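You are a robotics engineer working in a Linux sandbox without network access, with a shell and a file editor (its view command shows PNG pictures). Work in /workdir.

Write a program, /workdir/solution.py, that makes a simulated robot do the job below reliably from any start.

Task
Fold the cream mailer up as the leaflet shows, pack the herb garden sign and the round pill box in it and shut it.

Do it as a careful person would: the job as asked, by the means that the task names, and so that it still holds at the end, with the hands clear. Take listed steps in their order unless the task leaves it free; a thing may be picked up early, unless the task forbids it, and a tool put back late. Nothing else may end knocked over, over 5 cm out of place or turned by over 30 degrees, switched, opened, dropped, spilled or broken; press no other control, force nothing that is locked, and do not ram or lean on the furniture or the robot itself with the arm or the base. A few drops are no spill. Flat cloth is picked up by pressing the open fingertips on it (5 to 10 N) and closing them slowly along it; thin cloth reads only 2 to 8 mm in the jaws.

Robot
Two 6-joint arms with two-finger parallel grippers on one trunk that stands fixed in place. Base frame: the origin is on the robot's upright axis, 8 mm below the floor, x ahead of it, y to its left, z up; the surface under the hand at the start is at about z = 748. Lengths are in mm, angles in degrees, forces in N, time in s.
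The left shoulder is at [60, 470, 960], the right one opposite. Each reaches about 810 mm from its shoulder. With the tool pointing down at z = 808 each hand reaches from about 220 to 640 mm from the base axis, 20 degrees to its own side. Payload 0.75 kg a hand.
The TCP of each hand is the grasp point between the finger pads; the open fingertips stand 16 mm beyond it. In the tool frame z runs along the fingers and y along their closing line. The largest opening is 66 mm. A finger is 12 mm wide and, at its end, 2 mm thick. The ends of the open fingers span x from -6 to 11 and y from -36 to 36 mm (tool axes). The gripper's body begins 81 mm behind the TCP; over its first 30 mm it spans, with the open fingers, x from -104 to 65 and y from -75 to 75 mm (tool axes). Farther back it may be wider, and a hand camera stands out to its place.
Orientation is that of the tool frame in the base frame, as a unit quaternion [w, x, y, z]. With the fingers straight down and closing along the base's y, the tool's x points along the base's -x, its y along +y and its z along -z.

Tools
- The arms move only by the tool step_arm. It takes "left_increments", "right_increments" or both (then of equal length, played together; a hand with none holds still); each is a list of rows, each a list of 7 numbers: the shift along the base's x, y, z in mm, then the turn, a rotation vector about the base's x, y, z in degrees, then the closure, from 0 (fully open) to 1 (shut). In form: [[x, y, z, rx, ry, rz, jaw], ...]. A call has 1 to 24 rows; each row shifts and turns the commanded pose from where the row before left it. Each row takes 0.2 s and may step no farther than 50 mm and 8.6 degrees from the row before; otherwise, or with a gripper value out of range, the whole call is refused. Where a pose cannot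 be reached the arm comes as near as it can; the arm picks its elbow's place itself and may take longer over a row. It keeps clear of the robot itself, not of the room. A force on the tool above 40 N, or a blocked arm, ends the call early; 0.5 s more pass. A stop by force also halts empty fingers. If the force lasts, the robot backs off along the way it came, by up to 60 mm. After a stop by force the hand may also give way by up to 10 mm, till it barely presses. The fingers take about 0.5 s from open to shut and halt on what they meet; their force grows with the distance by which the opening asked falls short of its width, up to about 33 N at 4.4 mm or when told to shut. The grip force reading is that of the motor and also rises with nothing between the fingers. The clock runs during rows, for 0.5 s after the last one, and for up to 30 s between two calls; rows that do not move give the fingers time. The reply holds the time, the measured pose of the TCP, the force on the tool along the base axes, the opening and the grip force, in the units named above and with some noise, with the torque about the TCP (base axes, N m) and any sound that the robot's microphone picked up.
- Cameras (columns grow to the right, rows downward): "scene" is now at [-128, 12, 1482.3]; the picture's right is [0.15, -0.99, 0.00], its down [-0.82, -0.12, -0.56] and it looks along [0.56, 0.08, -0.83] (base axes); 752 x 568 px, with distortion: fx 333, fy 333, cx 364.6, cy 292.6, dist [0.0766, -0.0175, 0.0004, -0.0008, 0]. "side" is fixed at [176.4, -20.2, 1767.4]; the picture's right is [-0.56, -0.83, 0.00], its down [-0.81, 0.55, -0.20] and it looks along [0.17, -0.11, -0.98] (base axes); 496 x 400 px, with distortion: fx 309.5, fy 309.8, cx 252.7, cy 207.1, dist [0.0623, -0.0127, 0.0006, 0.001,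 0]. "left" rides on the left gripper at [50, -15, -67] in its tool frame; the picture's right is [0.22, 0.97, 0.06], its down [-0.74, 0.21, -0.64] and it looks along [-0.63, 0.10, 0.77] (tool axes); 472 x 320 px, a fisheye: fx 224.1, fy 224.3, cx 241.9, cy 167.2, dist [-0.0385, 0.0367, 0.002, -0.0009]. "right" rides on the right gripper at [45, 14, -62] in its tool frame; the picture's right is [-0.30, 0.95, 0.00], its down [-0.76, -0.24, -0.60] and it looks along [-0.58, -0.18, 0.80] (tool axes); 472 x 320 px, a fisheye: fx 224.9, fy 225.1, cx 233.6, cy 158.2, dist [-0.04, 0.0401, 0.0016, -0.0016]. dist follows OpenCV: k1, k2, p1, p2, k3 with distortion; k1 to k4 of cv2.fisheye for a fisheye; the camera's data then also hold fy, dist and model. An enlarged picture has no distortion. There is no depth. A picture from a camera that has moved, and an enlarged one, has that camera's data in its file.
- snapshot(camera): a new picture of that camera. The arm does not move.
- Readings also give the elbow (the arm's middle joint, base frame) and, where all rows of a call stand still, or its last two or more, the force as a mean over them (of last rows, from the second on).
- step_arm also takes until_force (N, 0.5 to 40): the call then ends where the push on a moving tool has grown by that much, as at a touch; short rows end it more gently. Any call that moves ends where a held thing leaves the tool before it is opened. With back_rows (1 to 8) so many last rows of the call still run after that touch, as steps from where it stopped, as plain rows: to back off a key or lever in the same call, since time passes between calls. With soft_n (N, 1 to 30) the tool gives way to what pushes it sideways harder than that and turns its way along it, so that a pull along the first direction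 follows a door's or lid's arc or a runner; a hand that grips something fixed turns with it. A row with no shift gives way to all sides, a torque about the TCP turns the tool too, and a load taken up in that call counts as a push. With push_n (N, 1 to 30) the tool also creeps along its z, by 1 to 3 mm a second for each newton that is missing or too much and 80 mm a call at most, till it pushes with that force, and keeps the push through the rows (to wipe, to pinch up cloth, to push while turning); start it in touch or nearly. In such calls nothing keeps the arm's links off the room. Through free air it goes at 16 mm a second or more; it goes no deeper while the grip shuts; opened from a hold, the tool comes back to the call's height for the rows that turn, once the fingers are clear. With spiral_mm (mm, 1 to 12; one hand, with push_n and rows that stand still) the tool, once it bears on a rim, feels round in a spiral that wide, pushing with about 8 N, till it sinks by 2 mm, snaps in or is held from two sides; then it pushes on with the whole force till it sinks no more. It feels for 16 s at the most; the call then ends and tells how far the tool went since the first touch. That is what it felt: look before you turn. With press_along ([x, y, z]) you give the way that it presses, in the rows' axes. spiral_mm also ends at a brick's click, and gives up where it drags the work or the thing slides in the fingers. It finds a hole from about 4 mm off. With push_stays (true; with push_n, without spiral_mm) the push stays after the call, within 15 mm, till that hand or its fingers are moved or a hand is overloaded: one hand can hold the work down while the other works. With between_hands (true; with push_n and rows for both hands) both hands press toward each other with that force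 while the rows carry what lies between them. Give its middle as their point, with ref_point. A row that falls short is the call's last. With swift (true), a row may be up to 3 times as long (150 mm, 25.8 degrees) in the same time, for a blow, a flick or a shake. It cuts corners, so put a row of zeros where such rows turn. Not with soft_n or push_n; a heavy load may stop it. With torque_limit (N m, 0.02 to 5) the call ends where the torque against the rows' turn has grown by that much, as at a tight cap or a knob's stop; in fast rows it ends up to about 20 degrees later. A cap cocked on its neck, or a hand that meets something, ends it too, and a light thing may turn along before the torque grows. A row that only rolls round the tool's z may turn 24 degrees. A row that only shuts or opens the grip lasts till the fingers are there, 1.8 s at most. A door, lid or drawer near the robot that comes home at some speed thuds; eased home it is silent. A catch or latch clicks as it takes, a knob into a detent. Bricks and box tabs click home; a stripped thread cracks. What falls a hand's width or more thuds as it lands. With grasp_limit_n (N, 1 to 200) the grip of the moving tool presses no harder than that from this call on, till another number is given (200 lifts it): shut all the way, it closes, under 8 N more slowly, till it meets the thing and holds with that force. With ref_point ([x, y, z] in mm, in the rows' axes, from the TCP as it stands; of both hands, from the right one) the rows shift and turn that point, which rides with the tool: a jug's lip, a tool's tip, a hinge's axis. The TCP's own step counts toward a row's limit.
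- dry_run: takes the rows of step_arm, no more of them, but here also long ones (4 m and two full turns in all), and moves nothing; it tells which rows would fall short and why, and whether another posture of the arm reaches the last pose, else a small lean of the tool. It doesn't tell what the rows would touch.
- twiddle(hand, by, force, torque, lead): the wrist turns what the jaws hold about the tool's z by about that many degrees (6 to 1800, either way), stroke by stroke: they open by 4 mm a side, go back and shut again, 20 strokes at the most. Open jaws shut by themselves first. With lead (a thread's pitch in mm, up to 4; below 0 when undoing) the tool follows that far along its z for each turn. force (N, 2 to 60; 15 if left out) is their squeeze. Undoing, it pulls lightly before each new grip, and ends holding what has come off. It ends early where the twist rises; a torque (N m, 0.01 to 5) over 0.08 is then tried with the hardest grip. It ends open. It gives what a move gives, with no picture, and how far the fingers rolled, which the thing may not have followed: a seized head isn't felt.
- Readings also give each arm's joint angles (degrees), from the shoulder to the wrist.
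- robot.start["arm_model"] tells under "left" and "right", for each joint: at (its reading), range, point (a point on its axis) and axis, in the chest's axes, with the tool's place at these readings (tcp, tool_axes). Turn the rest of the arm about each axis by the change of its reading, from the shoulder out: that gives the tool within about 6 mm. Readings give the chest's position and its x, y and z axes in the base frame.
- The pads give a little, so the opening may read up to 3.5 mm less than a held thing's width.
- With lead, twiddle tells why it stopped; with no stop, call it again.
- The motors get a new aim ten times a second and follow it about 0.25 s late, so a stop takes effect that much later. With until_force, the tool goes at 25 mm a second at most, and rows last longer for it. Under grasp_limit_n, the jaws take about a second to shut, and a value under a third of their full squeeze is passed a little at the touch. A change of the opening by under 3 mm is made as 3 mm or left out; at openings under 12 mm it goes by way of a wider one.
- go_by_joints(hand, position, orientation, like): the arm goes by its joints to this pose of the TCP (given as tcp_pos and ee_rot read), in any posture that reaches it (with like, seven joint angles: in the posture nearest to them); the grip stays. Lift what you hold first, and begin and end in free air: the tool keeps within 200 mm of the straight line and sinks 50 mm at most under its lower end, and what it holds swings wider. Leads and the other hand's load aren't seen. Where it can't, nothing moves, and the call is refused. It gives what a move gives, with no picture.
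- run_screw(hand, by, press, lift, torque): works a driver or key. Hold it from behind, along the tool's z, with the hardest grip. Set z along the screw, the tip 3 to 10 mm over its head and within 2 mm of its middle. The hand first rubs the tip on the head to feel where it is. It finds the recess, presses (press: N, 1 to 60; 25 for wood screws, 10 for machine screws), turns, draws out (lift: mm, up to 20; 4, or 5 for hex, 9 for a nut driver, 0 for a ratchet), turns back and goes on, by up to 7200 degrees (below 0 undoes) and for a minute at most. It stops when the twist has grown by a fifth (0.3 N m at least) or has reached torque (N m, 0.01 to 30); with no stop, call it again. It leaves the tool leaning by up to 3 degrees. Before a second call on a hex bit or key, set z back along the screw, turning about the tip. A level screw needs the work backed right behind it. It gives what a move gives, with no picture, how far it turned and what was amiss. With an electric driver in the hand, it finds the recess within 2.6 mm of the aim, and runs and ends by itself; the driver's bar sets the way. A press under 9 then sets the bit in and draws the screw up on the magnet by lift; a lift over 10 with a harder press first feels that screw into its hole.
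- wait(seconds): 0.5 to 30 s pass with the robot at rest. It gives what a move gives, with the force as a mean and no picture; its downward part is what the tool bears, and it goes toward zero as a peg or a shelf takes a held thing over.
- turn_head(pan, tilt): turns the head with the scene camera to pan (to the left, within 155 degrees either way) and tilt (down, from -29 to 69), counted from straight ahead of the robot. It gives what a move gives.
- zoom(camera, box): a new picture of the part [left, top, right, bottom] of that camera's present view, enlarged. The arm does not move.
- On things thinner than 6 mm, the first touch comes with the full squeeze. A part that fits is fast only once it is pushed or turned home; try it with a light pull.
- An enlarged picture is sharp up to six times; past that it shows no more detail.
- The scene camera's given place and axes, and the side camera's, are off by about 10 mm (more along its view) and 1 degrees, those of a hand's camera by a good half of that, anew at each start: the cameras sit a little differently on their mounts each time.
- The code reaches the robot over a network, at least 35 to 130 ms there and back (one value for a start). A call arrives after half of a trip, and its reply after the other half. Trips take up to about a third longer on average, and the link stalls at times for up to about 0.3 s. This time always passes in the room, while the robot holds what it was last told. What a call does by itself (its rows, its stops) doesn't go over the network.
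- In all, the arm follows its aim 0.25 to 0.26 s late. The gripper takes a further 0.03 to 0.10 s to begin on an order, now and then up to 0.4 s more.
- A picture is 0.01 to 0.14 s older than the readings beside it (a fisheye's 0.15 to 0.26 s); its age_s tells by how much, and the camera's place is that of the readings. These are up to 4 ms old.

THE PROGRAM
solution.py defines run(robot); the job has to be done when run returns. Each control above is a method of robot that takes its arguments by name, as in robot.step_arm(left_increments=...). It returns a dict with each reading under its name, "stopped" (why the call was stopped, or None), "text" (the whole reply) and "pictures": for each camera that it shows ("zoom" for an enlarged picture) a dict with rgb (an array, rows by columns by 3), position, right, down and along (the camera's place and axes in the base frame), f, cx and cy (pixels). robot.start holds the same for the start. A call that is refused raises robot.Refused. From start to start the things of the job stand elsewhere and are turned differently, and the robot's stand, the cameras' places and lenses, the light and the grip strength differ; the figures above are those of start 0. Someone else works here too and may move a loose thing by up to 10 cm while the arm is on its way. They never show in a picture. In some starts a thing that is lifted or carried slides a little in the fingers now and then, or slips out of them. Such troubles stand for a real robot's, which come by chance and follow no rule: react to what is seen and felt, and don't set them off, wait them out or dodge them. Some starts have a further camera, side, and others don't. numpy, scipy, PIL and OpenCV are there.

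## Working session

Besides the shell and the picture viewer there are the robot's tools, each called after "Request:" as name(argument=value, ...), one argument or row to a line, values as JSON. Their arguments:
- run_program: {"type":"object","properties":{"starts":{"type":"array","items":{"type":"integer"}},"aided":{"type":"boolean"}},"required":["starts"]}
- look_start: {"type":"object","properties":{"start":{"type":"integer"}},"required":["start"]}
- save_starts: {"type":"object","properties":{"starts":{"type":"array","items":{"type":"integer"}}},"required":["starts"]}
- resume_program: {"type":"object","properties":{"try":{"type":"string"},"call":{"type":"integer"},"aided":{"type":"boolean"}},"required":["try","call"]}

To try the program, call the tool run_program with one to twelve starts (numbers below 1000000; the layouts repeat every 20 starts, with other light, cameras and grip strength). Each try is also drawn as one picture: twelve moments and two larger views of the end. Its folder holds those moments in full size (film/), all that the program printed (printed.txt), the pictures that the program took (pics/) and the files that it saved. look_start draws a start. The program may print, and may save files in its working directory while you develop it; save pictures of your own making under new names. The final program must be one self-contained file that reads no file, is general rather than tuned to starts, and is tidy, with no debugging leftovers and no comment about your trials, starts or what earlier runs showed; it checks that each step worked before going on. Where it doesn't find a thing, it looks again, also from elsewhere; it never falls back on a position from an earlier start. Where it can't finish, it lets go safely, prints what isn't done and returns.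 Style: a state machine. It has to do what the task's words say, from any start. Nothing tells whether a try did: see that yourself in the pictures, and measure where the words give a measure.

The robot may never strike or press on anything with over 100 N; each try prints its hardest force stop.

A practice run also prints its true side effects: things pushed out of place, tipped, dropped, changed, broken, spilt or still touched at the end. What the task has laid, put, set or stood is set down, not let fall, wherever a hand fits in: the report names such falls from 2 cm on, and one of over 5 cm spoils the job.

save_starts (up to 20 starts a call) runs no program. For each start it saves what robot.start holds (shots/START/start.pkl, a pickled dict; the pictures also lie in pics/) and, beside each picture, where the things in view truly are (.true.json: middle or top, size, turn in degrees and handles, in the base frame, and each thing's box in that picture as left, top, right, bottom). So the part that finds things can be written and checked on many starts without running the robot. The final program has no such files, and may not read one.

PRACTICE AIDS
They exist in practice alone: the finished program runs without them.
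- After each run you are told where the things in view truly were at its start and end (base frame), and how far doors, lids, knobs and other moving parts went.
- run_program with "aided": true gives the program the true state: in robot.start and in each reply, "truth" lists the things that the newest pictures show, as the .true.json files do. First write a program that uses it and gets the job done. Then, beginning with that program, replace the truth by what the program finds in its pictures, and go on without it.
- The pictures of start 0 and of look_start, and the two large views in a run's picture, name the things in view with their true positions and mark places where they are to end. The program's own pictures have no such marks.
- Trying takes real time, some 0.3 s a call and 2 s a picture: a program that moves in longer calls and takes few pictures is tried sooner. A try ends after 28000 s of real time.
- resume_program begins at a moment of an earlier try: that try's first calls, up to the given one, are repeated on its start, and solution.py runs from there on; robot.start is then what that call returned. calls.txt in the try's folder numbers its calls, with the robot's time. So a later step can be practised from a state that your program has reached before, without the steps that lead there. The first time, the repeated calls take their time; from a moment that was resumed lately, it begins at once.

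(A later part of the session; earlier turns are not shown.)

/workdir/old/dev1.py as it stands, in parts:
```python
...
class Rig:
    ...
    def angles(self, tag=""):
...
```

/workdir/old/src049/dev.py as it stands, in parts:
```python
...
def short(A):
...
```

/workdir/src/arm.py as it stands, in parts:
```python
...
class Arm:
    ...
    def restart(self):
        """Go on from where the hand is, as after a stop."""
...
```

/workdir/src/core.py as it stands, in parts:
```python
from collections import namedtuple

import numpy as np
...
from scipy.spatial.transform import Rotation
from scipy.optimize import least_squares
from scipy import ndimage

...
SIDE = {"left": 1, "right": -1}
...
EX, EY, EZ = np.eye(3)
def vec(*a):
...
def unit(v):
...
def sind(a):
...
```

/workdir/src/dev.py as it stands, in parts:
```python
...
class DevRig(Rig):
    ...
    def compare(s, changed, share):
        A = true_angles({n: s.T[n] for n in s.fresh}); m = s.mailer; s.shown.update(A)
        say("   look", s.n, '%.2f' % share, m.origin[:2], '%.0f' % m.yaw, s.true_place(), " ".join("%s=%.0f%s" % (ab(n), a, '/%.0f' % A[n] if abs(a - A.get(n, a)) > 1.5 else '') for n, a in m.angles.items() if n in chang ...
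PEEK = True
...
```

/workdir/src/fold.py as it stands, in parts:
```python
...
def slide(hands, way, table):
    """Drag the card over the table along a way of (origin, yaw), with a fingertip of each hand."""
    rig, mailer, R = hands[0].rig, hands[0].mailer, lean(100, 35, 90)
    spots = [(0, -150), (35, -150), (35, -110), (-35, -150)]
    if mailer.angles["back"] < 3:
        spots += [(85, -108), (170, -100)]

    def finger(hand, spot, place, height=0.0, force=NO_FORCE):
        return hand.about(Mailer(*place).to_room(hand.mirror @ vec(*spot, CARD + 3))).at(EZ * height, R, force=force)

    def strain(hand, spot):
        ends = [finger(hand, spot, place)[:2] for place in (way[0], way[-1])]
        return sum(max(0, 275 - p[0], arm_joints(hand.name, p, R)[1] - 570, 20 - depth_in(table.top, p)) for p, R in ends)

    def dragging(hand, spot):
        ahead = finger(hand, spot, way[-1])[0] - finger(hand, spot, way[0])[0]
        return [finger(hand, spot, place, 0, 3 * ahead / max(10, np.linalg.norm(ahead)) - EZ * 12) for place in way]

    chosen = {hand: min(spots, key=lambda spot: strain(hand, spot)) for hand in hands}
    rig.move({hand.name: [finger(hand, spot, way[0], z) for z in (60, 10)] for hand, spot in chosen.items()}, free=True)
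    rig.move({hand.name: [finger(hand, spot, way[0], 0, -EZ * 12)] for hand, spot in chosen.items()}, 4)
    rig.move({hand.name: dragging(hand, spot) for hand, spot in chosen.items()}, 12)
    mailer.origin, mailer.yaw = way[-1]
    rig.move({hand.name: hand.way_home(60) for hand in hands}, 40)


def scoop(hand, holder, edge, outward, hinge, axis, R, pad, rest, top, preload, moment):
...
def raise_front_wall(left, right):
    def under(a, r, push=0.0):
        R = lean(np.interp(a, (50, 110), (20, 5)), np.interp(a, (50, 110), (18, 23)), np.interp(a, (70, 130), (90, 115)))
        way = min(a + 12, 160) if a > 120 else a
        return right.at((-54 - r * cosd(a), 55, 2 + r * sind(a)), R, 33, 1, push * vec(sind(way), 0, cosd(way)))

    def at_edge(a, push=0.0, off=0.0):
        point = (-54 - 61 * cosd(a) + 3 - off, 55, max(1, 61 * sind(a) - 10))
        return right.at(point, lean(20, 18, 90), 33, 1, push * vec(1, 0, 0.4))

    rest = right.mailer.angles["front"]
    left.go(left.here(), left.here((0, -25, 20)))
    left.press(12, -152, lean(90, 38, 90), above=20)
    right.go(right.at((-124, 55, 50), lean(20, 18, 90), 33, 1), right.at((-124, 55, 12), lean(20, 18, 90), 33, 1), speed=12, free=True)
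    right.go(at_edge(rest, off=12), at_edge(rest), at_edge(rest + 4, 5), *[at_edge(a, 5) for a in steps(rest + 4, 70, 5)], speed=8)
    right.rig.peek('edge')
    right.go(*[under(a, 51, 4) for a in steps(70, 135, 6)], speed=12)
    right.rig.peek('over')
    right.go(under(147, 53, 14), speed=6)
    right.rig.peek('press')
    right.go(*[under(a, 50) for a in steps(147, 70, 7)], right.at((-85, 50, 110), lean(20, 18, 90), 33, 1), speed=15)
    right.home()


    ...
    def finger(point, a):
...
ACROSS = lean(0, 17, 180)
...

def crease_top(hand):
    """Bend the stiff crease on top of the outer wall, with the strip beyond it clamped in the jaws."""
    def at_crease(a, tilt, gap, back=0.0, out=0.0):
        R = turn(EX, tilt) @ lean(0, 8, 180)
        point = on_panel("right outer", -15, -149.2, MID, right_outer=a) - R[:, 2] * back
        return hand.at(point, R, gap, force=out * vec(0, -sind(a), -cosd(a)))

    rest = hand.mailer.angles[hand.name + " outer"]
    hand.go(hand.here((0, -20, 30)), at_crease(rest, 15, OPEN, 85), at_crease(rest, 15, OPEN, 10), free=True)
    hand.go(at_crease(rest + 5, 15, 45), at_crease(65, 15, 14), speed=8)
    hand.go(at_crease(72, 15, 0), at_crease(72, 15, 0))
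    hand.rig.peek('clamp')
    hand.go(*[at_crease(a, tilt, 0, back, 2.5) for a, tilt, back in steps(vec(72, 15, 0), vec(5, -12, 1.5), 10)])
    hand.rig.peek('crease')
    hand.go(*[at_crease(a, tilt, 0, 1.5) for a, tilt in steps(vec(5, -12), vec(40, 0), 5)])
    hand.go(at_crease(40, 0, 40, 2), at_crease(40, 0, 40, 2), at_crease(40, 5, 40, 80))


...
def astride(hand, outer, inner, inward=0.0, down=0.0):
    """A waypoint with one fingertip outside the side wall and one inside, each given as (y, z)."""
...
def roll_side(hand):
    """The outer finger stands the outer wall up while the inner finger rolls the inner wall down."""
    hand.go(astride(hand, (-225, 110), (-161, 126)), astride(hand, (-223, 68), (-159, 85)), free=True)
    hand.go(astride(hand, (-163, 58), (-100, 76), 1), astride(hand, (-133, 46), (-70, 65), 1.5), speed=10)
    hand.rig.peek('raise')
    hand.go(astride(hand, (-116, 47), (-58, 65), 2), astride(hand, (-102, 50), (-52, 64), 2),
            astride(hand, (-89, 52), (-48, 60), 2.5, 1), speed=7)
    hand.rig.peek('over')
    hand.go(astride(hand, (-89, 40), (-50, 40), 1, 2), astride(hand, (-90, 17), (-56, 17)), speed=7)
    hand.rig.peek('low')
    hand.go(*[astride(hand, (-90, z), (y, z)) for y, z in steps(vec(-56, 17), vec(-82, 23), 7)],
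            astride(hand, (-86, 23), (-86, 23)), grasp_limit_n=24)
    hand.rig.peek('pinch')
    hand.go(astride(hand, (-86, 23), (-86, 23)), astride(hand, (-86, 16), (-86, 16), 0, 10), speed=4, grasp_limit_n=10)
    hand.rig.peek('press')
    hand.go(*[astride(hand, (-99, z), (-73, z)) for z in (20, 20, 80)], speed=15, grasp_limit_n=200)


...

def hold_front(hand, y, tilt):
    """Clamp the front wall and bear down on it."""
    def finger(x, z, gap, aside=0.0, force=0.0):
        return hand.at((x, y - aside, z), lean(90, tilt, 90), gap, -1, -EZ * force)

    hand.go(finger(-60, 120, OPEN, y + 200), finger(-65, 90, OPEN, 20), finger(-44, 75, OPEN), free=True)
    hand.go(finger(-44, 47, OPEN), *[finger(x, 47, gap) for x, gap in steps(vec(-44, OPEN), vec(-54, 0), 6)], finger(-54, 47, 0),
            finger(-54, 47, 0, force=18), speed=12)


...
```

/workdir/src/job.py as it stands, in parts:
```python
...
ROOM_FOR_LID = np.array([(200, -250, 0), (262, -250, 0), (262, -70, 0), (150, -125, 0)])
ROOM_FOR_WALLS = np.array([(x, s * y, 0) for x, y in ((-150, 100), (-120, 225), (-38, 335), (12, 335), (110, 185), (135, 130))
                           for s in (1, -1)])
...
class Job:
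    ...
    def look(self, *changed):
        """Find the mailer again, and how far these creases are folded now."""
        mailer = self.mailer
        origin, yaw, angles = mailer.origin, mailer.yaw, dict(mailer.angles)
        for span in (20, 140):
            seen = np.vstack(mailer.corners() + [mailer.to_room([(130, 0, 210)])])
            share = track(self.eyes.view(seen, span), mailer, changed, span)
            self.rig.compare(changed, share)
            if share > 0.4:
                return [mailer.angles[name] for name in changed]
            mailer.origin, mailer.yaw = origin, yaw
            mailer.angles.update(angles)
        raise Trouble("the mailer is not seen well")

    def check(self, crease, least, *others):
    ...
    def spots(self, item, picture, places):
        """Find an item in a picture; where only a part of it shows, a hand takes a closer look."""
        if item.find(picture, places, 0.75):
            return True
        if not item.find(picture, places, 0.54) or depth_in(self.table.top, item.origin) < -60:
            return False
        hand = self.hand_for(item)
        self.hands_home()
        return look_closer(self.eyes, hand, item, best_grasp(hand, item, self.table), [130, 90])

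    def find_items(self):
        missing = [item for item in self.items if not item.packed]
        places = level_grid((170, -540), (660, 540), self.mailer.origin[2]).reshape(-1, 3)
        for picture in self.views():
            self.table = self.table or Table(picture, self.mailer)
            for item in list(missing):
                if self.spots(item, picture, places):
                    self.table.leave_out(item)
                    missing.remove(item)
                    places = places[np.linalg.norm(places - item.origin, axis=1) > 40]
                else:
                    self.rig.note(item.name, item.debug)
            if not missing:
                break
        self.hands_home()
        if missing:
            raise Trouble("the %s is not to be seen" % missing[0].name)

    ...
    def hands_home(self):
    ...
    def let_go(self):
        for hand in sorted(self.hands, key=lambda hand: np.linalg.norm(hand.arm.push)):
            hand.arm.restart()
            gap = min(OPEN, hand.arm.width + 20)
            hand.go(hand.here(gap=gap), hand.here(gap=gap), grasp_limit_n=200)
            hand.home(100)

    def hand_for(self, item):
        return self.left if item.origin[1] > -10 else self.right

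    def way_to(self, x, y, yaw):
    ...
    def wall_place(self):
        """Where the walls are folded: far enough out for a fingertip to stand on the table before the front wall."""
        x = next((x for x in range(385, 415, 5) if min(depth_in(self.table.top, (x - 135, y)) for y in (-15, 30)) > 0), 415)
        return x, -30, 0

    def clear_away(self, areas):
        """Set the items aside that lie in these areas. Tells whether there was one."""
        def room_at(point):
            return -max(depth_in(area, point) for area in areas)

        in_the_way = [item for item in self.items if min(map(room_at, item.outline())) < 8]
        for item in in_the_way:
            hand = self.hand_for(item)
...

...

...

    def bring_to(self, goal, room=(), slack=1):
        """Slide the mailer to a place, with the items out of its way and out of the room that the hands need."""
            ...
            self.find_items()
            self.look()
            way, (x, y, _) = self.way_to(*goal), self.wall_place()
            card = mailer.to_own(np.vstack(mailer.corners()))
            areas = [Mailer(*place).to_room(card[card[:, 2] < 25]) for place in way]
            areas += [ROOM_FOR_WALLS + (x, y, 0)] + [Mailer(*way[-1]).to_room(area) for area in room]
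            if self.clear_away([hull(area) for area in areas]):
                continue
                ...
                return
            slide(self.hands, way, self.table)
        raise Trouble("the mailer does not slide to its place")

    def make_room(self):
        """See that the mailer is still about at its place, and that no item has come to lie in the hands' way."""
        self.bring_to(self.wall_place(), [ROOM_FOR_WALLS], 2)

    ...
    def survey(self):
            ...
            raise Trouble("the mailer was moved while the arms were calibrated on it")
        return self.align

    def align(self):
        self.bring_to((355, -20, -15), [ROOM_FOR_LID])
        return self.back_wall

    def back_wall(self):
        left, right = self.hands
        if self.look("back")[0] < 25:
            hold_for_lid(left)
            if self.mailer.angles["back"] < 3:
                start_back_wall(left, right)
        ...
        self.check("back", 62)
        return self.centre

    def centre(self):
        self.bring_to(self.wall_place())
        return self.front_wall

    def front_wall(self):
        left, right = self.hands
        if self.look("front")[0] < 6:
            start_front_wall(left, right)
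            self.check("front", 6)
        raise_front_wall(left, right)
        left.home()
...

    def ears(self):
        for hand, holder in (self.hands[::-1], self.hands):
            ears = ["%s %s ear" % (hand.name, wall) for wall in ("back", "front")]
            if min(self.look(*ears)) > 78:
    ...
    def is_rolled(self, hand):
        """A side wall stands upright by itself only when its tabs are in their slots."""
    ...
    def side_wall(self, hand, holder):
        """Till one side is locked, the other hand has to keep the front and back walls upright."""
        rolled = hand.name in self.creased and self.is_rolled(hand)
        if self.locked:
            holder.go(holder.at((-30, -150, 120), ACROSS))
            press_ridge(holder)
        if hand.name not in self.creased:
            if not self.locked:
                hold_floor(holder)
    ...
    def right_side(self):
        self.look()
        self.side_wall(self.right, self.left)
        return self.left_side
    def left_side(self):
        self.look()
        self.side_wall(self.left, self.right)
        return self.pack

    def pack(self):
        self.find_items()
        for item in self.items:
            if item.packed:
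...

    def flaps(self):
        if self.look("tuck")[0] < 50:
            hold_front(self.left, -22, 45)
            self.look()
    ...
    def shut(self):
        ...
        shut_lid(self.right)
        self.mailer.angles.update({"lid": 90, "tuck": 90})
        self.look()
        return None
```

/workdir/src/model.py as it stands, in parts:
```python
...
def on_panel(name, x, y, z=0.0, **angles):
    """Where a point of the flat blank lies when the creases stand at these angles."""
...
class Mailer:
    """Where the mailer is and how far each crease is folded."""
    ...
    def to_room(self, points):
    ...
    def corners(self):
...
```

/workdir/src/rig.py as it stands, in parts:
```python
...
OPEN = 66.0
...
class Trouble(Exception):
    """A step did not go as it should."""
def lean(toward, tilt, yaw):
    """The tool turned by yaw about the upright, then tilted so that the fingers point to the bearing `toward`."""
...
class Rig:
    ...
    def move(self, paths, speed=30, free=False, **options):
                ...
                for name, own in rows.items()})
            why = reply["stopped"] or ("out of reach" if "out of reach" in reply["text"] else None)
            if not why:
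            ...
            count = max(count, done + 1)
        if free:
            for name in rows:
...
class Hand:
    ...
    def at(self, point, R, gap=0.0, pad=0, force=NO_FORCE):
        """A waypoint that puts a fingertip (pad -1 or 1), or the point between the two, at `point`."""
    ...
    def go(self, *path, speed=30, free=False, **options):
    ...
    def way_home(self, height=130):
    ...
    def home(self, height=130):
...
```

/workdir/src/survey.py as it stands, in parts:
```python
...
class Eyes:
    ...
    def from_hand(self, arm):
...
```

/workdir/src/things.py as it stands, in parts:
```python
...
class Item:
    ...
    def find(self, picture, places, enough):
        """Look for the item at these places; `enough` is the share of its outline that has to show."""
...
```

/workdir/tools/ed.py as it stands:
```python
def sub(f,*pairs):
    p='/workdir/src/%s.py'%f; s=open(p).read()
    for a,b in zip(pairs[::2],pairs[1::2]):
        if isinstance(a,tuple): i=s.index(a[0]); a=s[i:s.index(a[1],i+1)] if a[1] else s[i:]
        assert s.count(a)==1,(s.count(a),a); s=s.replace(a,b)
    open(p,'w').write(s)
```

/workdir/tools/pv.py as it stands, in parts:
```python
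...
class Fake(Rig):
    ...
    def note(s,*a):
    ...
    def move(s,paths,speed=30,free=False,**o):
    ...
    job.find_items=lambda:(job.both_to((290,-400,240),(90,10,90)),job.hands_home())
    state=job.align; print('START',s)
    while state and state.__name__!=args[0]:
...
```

```bash
cd /workdir && python3 - <<'EOF'
exec(open('/workdir/tools/ed.py').read())
sub('core','from collections import namedtuple\n','import re\nfrom collections import namedtuple\n','from scipy.optimize import least_squares\n','')
sub('rig',('            why = reply["stopped"] or','        if free:'),'''            short = re.search(r"out of reach.*?row (\\d+).*?short by ([\\d.]+) mm and ([\\d.]+)", reply["text"])
            if not (reply["stopped"] or short):
                done += len(batch)
                continue
            for name in rows:
                self.arms[name].restart()
            if short and (float(short[2]) > 12 or float(short[3]) > 5):
                raise Trouble("a pose is out of the arm's reach")
            if not short and "left the tool" not in reply["stopped"]:
                raise Trouble(reply["stopped"])
            done += int((short or re.search(r"row (\\d+)", reply["stopped"]))[1])
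            count = count if short else max(count, done + 1)
''')
sub('fold','''with a fingertip of each hand."""''','''with a fingertip of each hand in the middle of a panel."""''',
'spots = [(0, -150), (35, -150), (35, -110), (-35, -150)]','spots = [(0, -120), (35, -120), (-35, -120), (30, -185), (-30, -185)]',
('    def dragging','    mailer.origin, mailer.yaw = way[-1]'),'''    def dragging(hand, spot):
        """Friction presses a finger that moves away from the robot harder down, so that one is given less."""
        ahead = finger(hand, spot, way[-1])[0] - finger(hand, spot, way[0])[0]
        ahead /= max(10, np.linalg.norm(ahead))
        press = 9 - 3 * ahead @ unit((1, -SIDE[hand.name], 0))
        return [finger(hand, spot, place, 0, 4 * ahead * (place is not way[0]) - EZ * press) for place in way]

    chosen = {hand: min(spots, key=lambda spot: strain(hand, spot)) for hand in hands}
    rig.move({hand.name: [finger(hand, spot, way[0], z) for z in (60, 10)] for hand, spot in chosen.items()}, free=True)
    rig.move({hand.name: dragging(hand, spot)[:1] for hand, spot in chosen.items()}, 4)
    rig.move({hand.name: dragging(hand, spot) for hand, spot in chosen.items()}, 10)
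''','left.press(12, -152, lean(90, 38, 90), above=20)','left.press(12, -172, lean(90, 36, 90), above=20)',
'''lean(20, 18, 90), 33, 1, push * vec(1, 0, 0.4))''','''lean(20, 18, 90), np.interp(a, (25, 70), (OPEN, 33)), 1, push * vec(1, 0, 0.4))''',
'''right.go(right.at((-124, 55, 50), lean(20, 18, 90), 33, 1), right.at((-124, 55, 12), lean(20, 18, 90), 33, 1), speed=12, free=True)''',
'''right.go(*[right.at((-124, 55, z), lean(20, 18, 90), OPEN, 1) for z in (80, 12 + 50 * sind(rest))], speed=15, free=True)''',
'''    hand.go(astride(hand, (-225, 110), (-161, 126)), astride(hand, (-223, 68), (-159, 85)), free=True)
''','''    angles = {"right " + panel: hand.mailer.angles[hand.name + " " + panel] for panel in ("outer", "top", "inner")}
    y = min(-159, on_panel("right inner", 0, -216, **angles)[1] - 24)
    hand.go(astride(hand, (y - 66, 110), (y - 2, 126)), astride(hand, (y - 64, 60), (y, 77)), free=True)
''',
'''def hold_front''','''def haul(hand, way):
    """Draw the box along a way of (origin, yaw) by its locked side wall."""
    def grip(z, gap):
        return hand.at((-6, -85, z), ACROSS, gap)

    hand.go(grip(125, 40), grip(80, 40), free=True)
    hand.go(grip(45, 40), grip(45, 0), grip(45, 0), speed=10, grasp_limit_n=16)
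    path = []
    for hand.mailer.origin, hand.mailer.yaw in way:
        path.append(grip(47, 0))
    hand.go(*path, speed=10)
    hand.go(grip(45, 40), grip(45, 40), grip(100, 40), speed=15, grasp_limit_n=200)
    hand.home()


def hold_front''')
sub('job','''            hand.arm.restart()
''','''            hand.arm.aim = hand.arm.pose
''','''            hand.home(100)

    def hand_for''','''            hand.home(100)
        for _ in range(3):
            self.rig.move({hand.name: hand.way_home() for hand in self.hands}, free=True)

    def hand_for''',
'range(385, 415, 5)','range(392, 412, 4)','> 0), 415)','> 0), 412)',
'''        if item.find(picture, places, 0.75):
            return True
''','''        known = item.origin
        if item.find(picture, places, 0.75):
            return True
''','''        hand = self.hand_for(item)
        self.hands_home()
''','''        if known is not None and np.linalg.norm(item.origin - known) < 12:
            return True
        hand = self.hand_for(item)
        self.hands_home()
''','''                else:
                    self.rig.note(item.name, item.debug)
''','''                else:
                    item.origin = None
''',
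'''            slide(self.hands, way, self.table)
''','''            if self.locked:
                haul(self.right, way)
            else:
                slide(self.hands, way, self.table)
''','''        self.bring_to((355, -20, -15), [ROOM_FOR_LID])
        return self.back_wall

    def back_wall(self):
        left, right = self.hands
''','''        left, right = self.hands
        self.look("back")
        self.bring_to((355, -20, -15), [ROOM_FOR_LID])
''','def align(self)','def back_wall(self)','return self.align','return self.back_wall',
'''        return self.centre

    def centre(self):
        self.bring_to(self.wall_place())
''','','''        if self.look("front")[0] < 6:
''','''        self.look("front")
        self.bring_to(self.wall_place())
        if self.look("front")[0] < 6:
''',
'''    def ears(self):
''','''    def ears(self):
        self.make_room()
''','''        self.look()
        self.side_wall(self.right''','''        self.side_wall(self.right''','''        self.look()
        self.side_wall(self.left''','''        self.side_wall(self.left''',
'''        rolled = hand.name in self.creased and self.is_rolled(hand)
''','''        rolled = hand.name in self.creased and self.is_rolled(hand)
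        self.make_room()
''',
'''        crease_top(hand)
        self.check(outer, 20, top)
        if angles[top] < 30:''','''        crease_top(hand)
        self.check(outer, 15, top)
        if angles[top] + angles[inner] < 42:''',
'''    def pack(self):
        self.find_items()
''','''    def pack(self):
        self.make_room()
''','''    def flaps(self):
''','''    def flaps(self):
        self.make_room()
''',
'''for item in self.items if min(map''','''for item in self.items if not item.packed and min(map''',
'''            areas += [ROOM_FOR_WALLS + (x, y, 0)] + [Mailer(*way[-1]).to_room(area) for area in room]
''','''            if len(self.locked) < 2:
                areas += [ROOM_FOR_WALLS + (x, y, 0)] + [Mailer(*way[-1]).to_room(area) for area in room]
''','self.bring_to(self.wall_place(), [ROOM_FOR_WALLS], 2)','self.bring_to(self.wall_place(), slack=2)',
'''        missing = [item for item in self.items if not item.packed]
''','''        missing = [item for item in self.items if not item.packed]
        if not missing:
            return
''',
'''        self.mailer.angles.update({"lid": 90, "tuck": 90})
        self.look()
''','''        self.mailer.angles.update({"lid": 90, "tuck": 90})
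        self.look()
        self.rig.move({hand.name: [hand.at((-10, -170, 100), lean(90, 20, 90), OPEN)] * 2 for hand in self.hands})
        for hand in self.hands:
            self.eyes.from_hand(hand.arm)
        self.hands_home()
''',
'''            seen = np.vstack(mailer.corners() + [mailer.to_room([(130, 0, 210)])])
''','''            seen = np.vstack(mailer.corners() + [mailer.to_room([(130, 0, 210), (0, -160, 100), (0, 160, 100)])])
''')
sub('dev',"if n in changed or abs(a - A.get(n, a)) > 12))","if n in changed or abs(a - A.get(n, a)) > 16))")
EOF
sed -i 's/state=job.align/state=job.back_wall/' tools/pv.py; python3 tools/pv.py end 19 3 2>&1 | grep -v "tip+,\|tip-,\|release\|fold_tuck" | cut -c1-150; python3 tools/mk.py survey end 4
```

```text
START 19
   aside [505. 245. 731.] 157.4960316960399
   ?? slide 31 | 8 r:Rwing(2,rail,7)
Traceback (most recent call last):
  File "/workdir/tools/pv.py", line 56, in <module>
    n=state.__name__; state=state()
                            ~~~~~^^
  File "<string>", line 359, in shut
AttributeError: 'NoneType' object has no attribute 'from_hand'
```

```bash
cd /workdir && wc -l src/*.py && cat src/job.py
```

```text
  108 src/arm.py
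  116 src/carry.py
  110 src/core.py
   83 src/dev.py
  376 src/fold.py
   66 src/geom.py
  361 src/job.py
  162 src/model.py
  117 src/rig.py
   99 src/survey.py
   96 src/things.py
  186 src/vision.py
 1880 total


# ----------------------------------------------------------------------------
# The job. Each state looks, does what is left of its step, checks it and names
# the next state; after a trouble the hands let go and the state begins anew.
# ----------------------------------------------------------------------------

# Where the hands pass low over the table, in the mailer's frame.
ROOM_FOR_LID = np.array([(200, -250, 0), (262, -250, 0), (262, -70, 0), (150, -125, 0)])
ROOM_FOR_WALLS = np.array([(x, s * y, 0) for x, y in ((-150, 100), (-120, 225), (-38, 335), (12, 335), (110, 185), (135, 130))
                           for s in (1, -1)])
# The right fingertips' place over the table, and the hand's lean, for looking round with the hands' cameras.
LOOKOUTS = (((330, -330, 170), (180, 22, 0)), ((330, -300, 170), (0, 12, 170)), ((400, -180, 170), (90, 5, 90)))


def side_panels(hand):
    return ["%s %s" % (hand.name, panel) for panel in ("outer", "top", "inner")]


class Job:
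    def __init__(self, rig):
        self.rig, self.mailer = rig, Mailer(WORK_PLACE)
        self.hands = self.left, self.right = [Hand(rig, self.mailer, name) for name in HANDS]
        self.items = [Item("herb garden sign", 79, 46, 6), Item("round pill box", 51, 51, 25.5)]
        self.eyes = self.table = None
        self.creased, self.locked = set(), set()

    # Looking

    def look(self, *changed):
        """Find the mailer again, and how far these creases are folded now."""
        mailer = self.mailer
        origin, yaw, angles = mailer.origin, mailer.yaw, dict(mailer.angles)
        for span in (20, 140):
            seen = np.vstack(mailer.corners() + [mailer.to_room([(130, 0, 210), (0, -160, 100), (0, 160, 100)])])
            share = track(self.eyes.view(seen, span), mailer, changed, span)
            self.rig.compare(changed, share)
            if share > 0.4:
                return [mailer.angles[name] for name in changed]
            mailer.origin, mailer.yaw = origin, yaw
            mailer.angles.update(angles)
        raise Trouble("the mailer is not seen well")

    def check(self, crease, least, *others):
        if self.look(crease, *others)[0] < least:
            raise Trouble("the crease of the %s panel stands at only %.0f degrees" % (crease, self.mailer.angles[crease]))

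    def both_to(self, point, way):
        table = EZ * self.mailer.origin[2]
        self.rig.move({hand.name: [hand.about(table).at(point, lean(*way), OPEN)] * 2 for hand in self.hands}, 40)

    def views(self):
        """Pictures of the table: the head's, and then, as long as more are wanted, the hands'."""
        self.both_to((290, -400, 240), (90, 10, 90))
        self.eyes = self.eyes or Eyes(self.rig)
        yield self.eyes.view(WORK_AREA)
        for lookout in LOOKOUTS:
            self.hands_home()
            self.both_to(*lookout)
            yield from [self.eyes.from_hand(hand.arm) for hand in self.hands]

    def spots(self, item, picture, places):
        """Find an item in a picture; where only a part of it shows, a hand takes a closer look."""
        known = item.origin
        if item.find(picture, places, 0.75):
            return True
        if not item.find(picture, places, 0.54) or depth_in(self.table.top, item.origin) < -60:
            return False
        if known is not None and np.linalg.norm(item.origin - known) < 12:
            return True
        hand = self.hand_for(item)
        self.hands_home()
        return look_closer(self.eyes, hand, item, best_grasp(hand, item, self.table), [130, 90])

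    def find_items(self):
        missing = [item for item in self.items if not item.packed]
        if not missing:
            return
        places = level_grid((170, -540), (660, 540), self.mailer.origin[2]).reshape(-1, 3)
        for picture in self.views():
            self.table = self.table or Table(picture, self.mailer)
            for item in list(missing):
                if self.spots(item, picture, places):
                    self.table.leave_out(item)
                    missing.remove(item)
                    places = places[np.linalg.norm(places - item.origin, axis=1) > 40]
                else:
                    item.origin = None
            if not missing:
                break
        self.hands_home()
        if missing:
            raise Trouble("the %s is not to be seen" % missing[0].name)

    # Moving

    def hands_home(self):
        self.rig.move({hand.name: hand.way_home(100) for hand in self.hands}, 40)

    def let_go(self):
        for hand in sorted(self.hands, key=lambda hand: np.linalg.norm(hand.arm.push)):
            hand.arm.aim = hand.arm.pose
            gap = min(OPEN, hand.arm.width + 20)
            hand.go(hand.here(gap=gap), hand.here(gap=gap), grasp_limit_n=200)
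            hand.home(100)
        for _ in range(3):
            self.rig.move({hand.name: hand.way_home() for hand in self.hands}, free=True)

    def hand_for(self, item):
        return self.left if item.origin[1] > -10 else self.right

    def way_to(self, x, y, yaw):
        """Places for the mailer from here to there, each drawn back as far as it has to be from the leaflet."""
        mailer, way = self.mailer, []
        outline = mailer.to_own(np.vstack(mailer.corners()))
        if mailer.angles["back"] < 30:
            outline = np.vstack([outline, (273, 0, 0)])
        for x, y, yaw in np.linspace((*mailer.origin[:2], mailer.yaw), (x, y, yaw), 9):
            place = Mailer((x, y, mailer.origin[2]), yaw)
            while way and place.origin[0] > x - 80 and self.table.clearance(place.to_room(outline)) < 18:
                place.origin[0] -= 4
            way.append((place.origin, yaw))
        return way

    def wall_place(self):
        """Where the walls are folded: far enough out for a fingertip to stand on the table before the front wall."""
        x = next((x for x in range(392, 412, 4) if min(depth_in(self.table.top, (x - 135, y)) for y in (-15, 30)) > 0), 412)
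        return x, -30, 0

    def clear_away(self, areas):
        """Set the items aside that lie in these areas. Tells whether there was one."""
        def room_at(point):
            return -max(depth_in(area, point) for area in areas)

        in_the_way = [item for item in self.items if not item.packed and min(map(room_at, item.outline())) < 8]
        for item in in_the_way:
            hand = self.hand_for(item)
            R = take(self.eyes, hand, item, self.table)
            outline = (item.outline() - item.origin)[::3]
            other, = (thing.origin for thing in self.items if thing is not item)

            def cost(spot):
                room = min(min(room_at(spot + corner), depth_in(self.table.top, spot + corner)) for corner in outline)
                room = min(room, np.linalg.norm(spot - other) - 90, self.table.clearance(spot[None]) - 70)
                return 20 * (max(0, 25 - room) + awkwardness(hand, spot, R, self.table)) + np.linalg.norm(spot - item.origin)

            spots = [vec(x, y * SIDE[hand.name], self.mailer.origin[2]) for x in range(280, 560, 15) for y in range(200, 480, 15)]
            spot = min(spots, key=cost)
            self.rig.note('aside', spot, cost(spot))
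            set_aside(hand, item, R, spot)
            hand.home(100)
        return bool(in_the_way)

    def bring_to(self, goal, room=(), slack=1):
        """Slide the mailer to a place, with the items out of its way and out of the room that the hands need."""
        mailer = self.mailer
        for _ in range(6):
            self.find_items()
            self.look()
            way, (x, y, _) = self.way_to(*goal), self.wall_place()
            card = mailer.to_own(np.vstack(mailer.corners()))
            areas = [Mailer(*place).to_room(card[card[:, 2] < 25]) for place in way]
            if len(self.locked) < 2:
                areas += [ROOM_FOR_WALLS + (x, y, 0)] + [Mailer(*way[-1]).to_room(area) for area in room]
            if self.clear_away([hull(area) for area in areas]):
                continue
            if np.linalg.norm(way[-1][0] - mailer.origin) < 12 * slack and abs(way[-1][1] - mailer.yaw) < 4 * slack:
                return
            if self.locked:
                haul(self.right, way)
            else:
                slide(self.hands, way, self.table)
        raise Trouble("the mailer does not slide to its place")

    def make_room(self):
        """See that the mailer is still about at its place, and that no item has come to lie in the hands' way."""
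        self.bring_to(self.wall_place(), slack=2)

    # States

    def survey(self):
        mailer = self.mailer
        for picture in self.views():
            mailer.origin, mailer.yaw = WORK_PLACE, 0.0
            search_mailer(picture, mailer, 240, 180, 12)
            search_mailer(picture, mailer, 16, 6, 4)
            if fit_mailer(picture, mailer) > 0.3:
                break
        else:
            raise Trouble("the flat mailer is not to be seen")
        self.hands_home()
        picture = self.eyes.view(np.vstack(mailer.corners()), 30)
        track(picture, mailer, (), 40)
        fit_camera(picture, mailer)
        self.eyes.scene.p, self.eyes.scene.R = picture.p, picture.R
        calibrate(self.rig, self.eyes, mailer)
        self.hands_home()
        corners = np.vstack(mailer.corners())
        self.look()
        if abs(np.vstack(mailer.corners()) - corners).max() > 4:
            raise Trouble("the mailer was moved while the arms were calibrated on it")
        return self.back_wall

    def back_wall(self):
        left, right = self.hands
        self.look("back")
        self.bring_to((355, -20, -15), [ROOM_FOR_LID])
        if self.look("back")[0] < 25:
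            hold_for_lid(left)
            if self.mailer.angles["back"] < 3:
                start_back_wall(left, right)
                self.check("back", 3)
            raise_back_wall(left, right)
            self.check("back", 25)
        set_back_wall(left, right)
        left.home()
        self.check("back", 62)
        return self.front_wall

    def front_wall(self):
        left, right = self.hands
        self.look("front")
        self.bring_to(self.wall_place())
        if self.look("front")[0] < 6:
            start_front_wall(left, right)
            self.check("front", 6)
        raise_front_wall(left, right)
        left.home()
        self.check("front", 62)
        return self.ears

    def ears(self):
        self.make_room()
        for hand, holder in (self.hands[::-1], self.hands):
            ears = ["%s %s ear" % (hand.name, wall) for wall in ("back", "front")]
            if min(self.look(*ears)) > 78:
                continue
            holder.press(0, -118, lean(90, 40, 90))
            self.look()
            for wall, ear in zip(("back", "front"), ears):
                if self.mailer.angles[ear] < 78:
                    fold_ear(hand, wall)
                    self.check(ear, 78)
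            self.hands_home()
        return self.right_side

    def is_rolled(self, hand):
        """A side wall stands upright by itself only when its tabs are in their slots."""
        outer, top, inner = side_panels(hand)
        if self.look(outer, top, inner)[0] < 82:
            return False
        self.mailer.angles.update({outer: 90, top: 80, inner: 100})
        return True

    def crease_side(self, hand, holder):
        outer, top, inner = side_panels(hand)
        angles = self.mailer.angles
        if angles[outer] < 25:
            if angles[inner] + angles[top] + 2 * angles[outer] < 10:
                start_side(hand, holder)
                self.look(outer, inner)
                if angles[inner] + angles[top] + 2 * angles[outer] < 10:
                    raise Trouble("the %s side flap still lies flat" % hand.name)
            raise_side(hand)
            self.check(outer, 25, inner)
        crease_top(hand)
        self.check(outer, 15, top)
        if angles[top] + angles[inner] < 42:
            raise Trouble("the crease on top of the %s side wall has not given" % hand.name)
        self.creased.add(hand.name)

    def side_wall(self, hand, holder):
        """Till one side is locked, the other hand has to keep the front and back walls upright."""
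        rolled = hand.name in self.creased and self.is_rolled(hand)
        self.make_room()
        if self.locked:
            holder.go(holder.at((-30, -150, 120), ACROSS))
            press_ridge(holder)
        if hand.name not in self.creased:
            if not self.locked:
                hold_floor(holder)
            self.look(*side_panels(hand)[::2])
            self.crease_side(hand, holder)
            if not self.locked:
                leave_box(holder)
        if not self.locked:
            self.look("front", "back")
            right_walls(holder)
        self.look("front", "back")
        del self.rig.heard[:]
        if rolled:
            hand.go(hand.at((-30, -150, 120), ACROSS))
        else:
            roll_side(hand)
        if "click" not in self.rig.heard:
            press_ridge(hand, 25)
        self.rig.note(self.rig.heard)
        leave_box(hand)
        if self.locked:
            leave_box(holder)
        else:
            holder.go(holder.here(), holder.here((0, -20, 40)))
            holder.home()
        if not self.is_rolled(hand) or "click" not in self.rig.heard:
            raise Trouble("the %s side wall's tabs have not clicked home" % hand.name)
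        self.locked.add(hand.name)

    def right_side(self):
        self.side_wall(self.right, self.left)
        return self.left_side

    def left_side(self):
        self.side_wall(self.left, self.right)
        return self.pack

    def pack(self):
        self.make_room()
        for item in self.items:
            if item.packed:
                continue
            hand = self.hand_for(item)
            take(self.eyes, hand, item, self.table)
            hand.home(100)
            self.look()
            others = [(hand.mirror @ self.mailer.to_own(other.origin))[1] for other in self.items if other.packed]
            y = 31 if others and others[0] < 0 else -31
            put_in_box(self.eyes, hand, item, y, CARD + ITEM_HEIGHT * any(abs(other - y) < 42 for other in others))
            item.packed = lies_in_box(self.eyes, hand, item)
            leave_box(hand)
            if not item.packed:
                raise Trouble("the %s is not seen in the box" % item.name)
        return self.flaps

    def flaps(self):
        self.make_room()
        if self.look("tuck")[0] < 50:
            hold_front(self.left, -22, 45)
            self.look()
            fold_tuck(self.right)
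            leave_front(self.left)
            self.check("tuck", 50)
        for hand, holder in (self.hands[::-1], self.hands):
            if self.look(hand.name + " wing")[0] < 84:
                hold_front(holder, 40, 32)
                self.look()
                fold_wing(hand)
                leave_front(holder)
                self.check(hand.name + " wing", 84)
        return self.shut

    def shut(self):
        self.hands_home()
        self.look("lid", "tuck")
        shut_lid(self.right)
        self.mailer.angles.update({"lid": 90, "tuck": 90})
        self.look()
        self.rig.move({hand.name: [hand.at((-10, -170, 100), lean(90, 20, 90), OPEN)] * 2 for hand in self.hands})
        for hand in self.hands:
            self.eyes.from_hand(hand.arm)
        self.hands_home()
        return None
```

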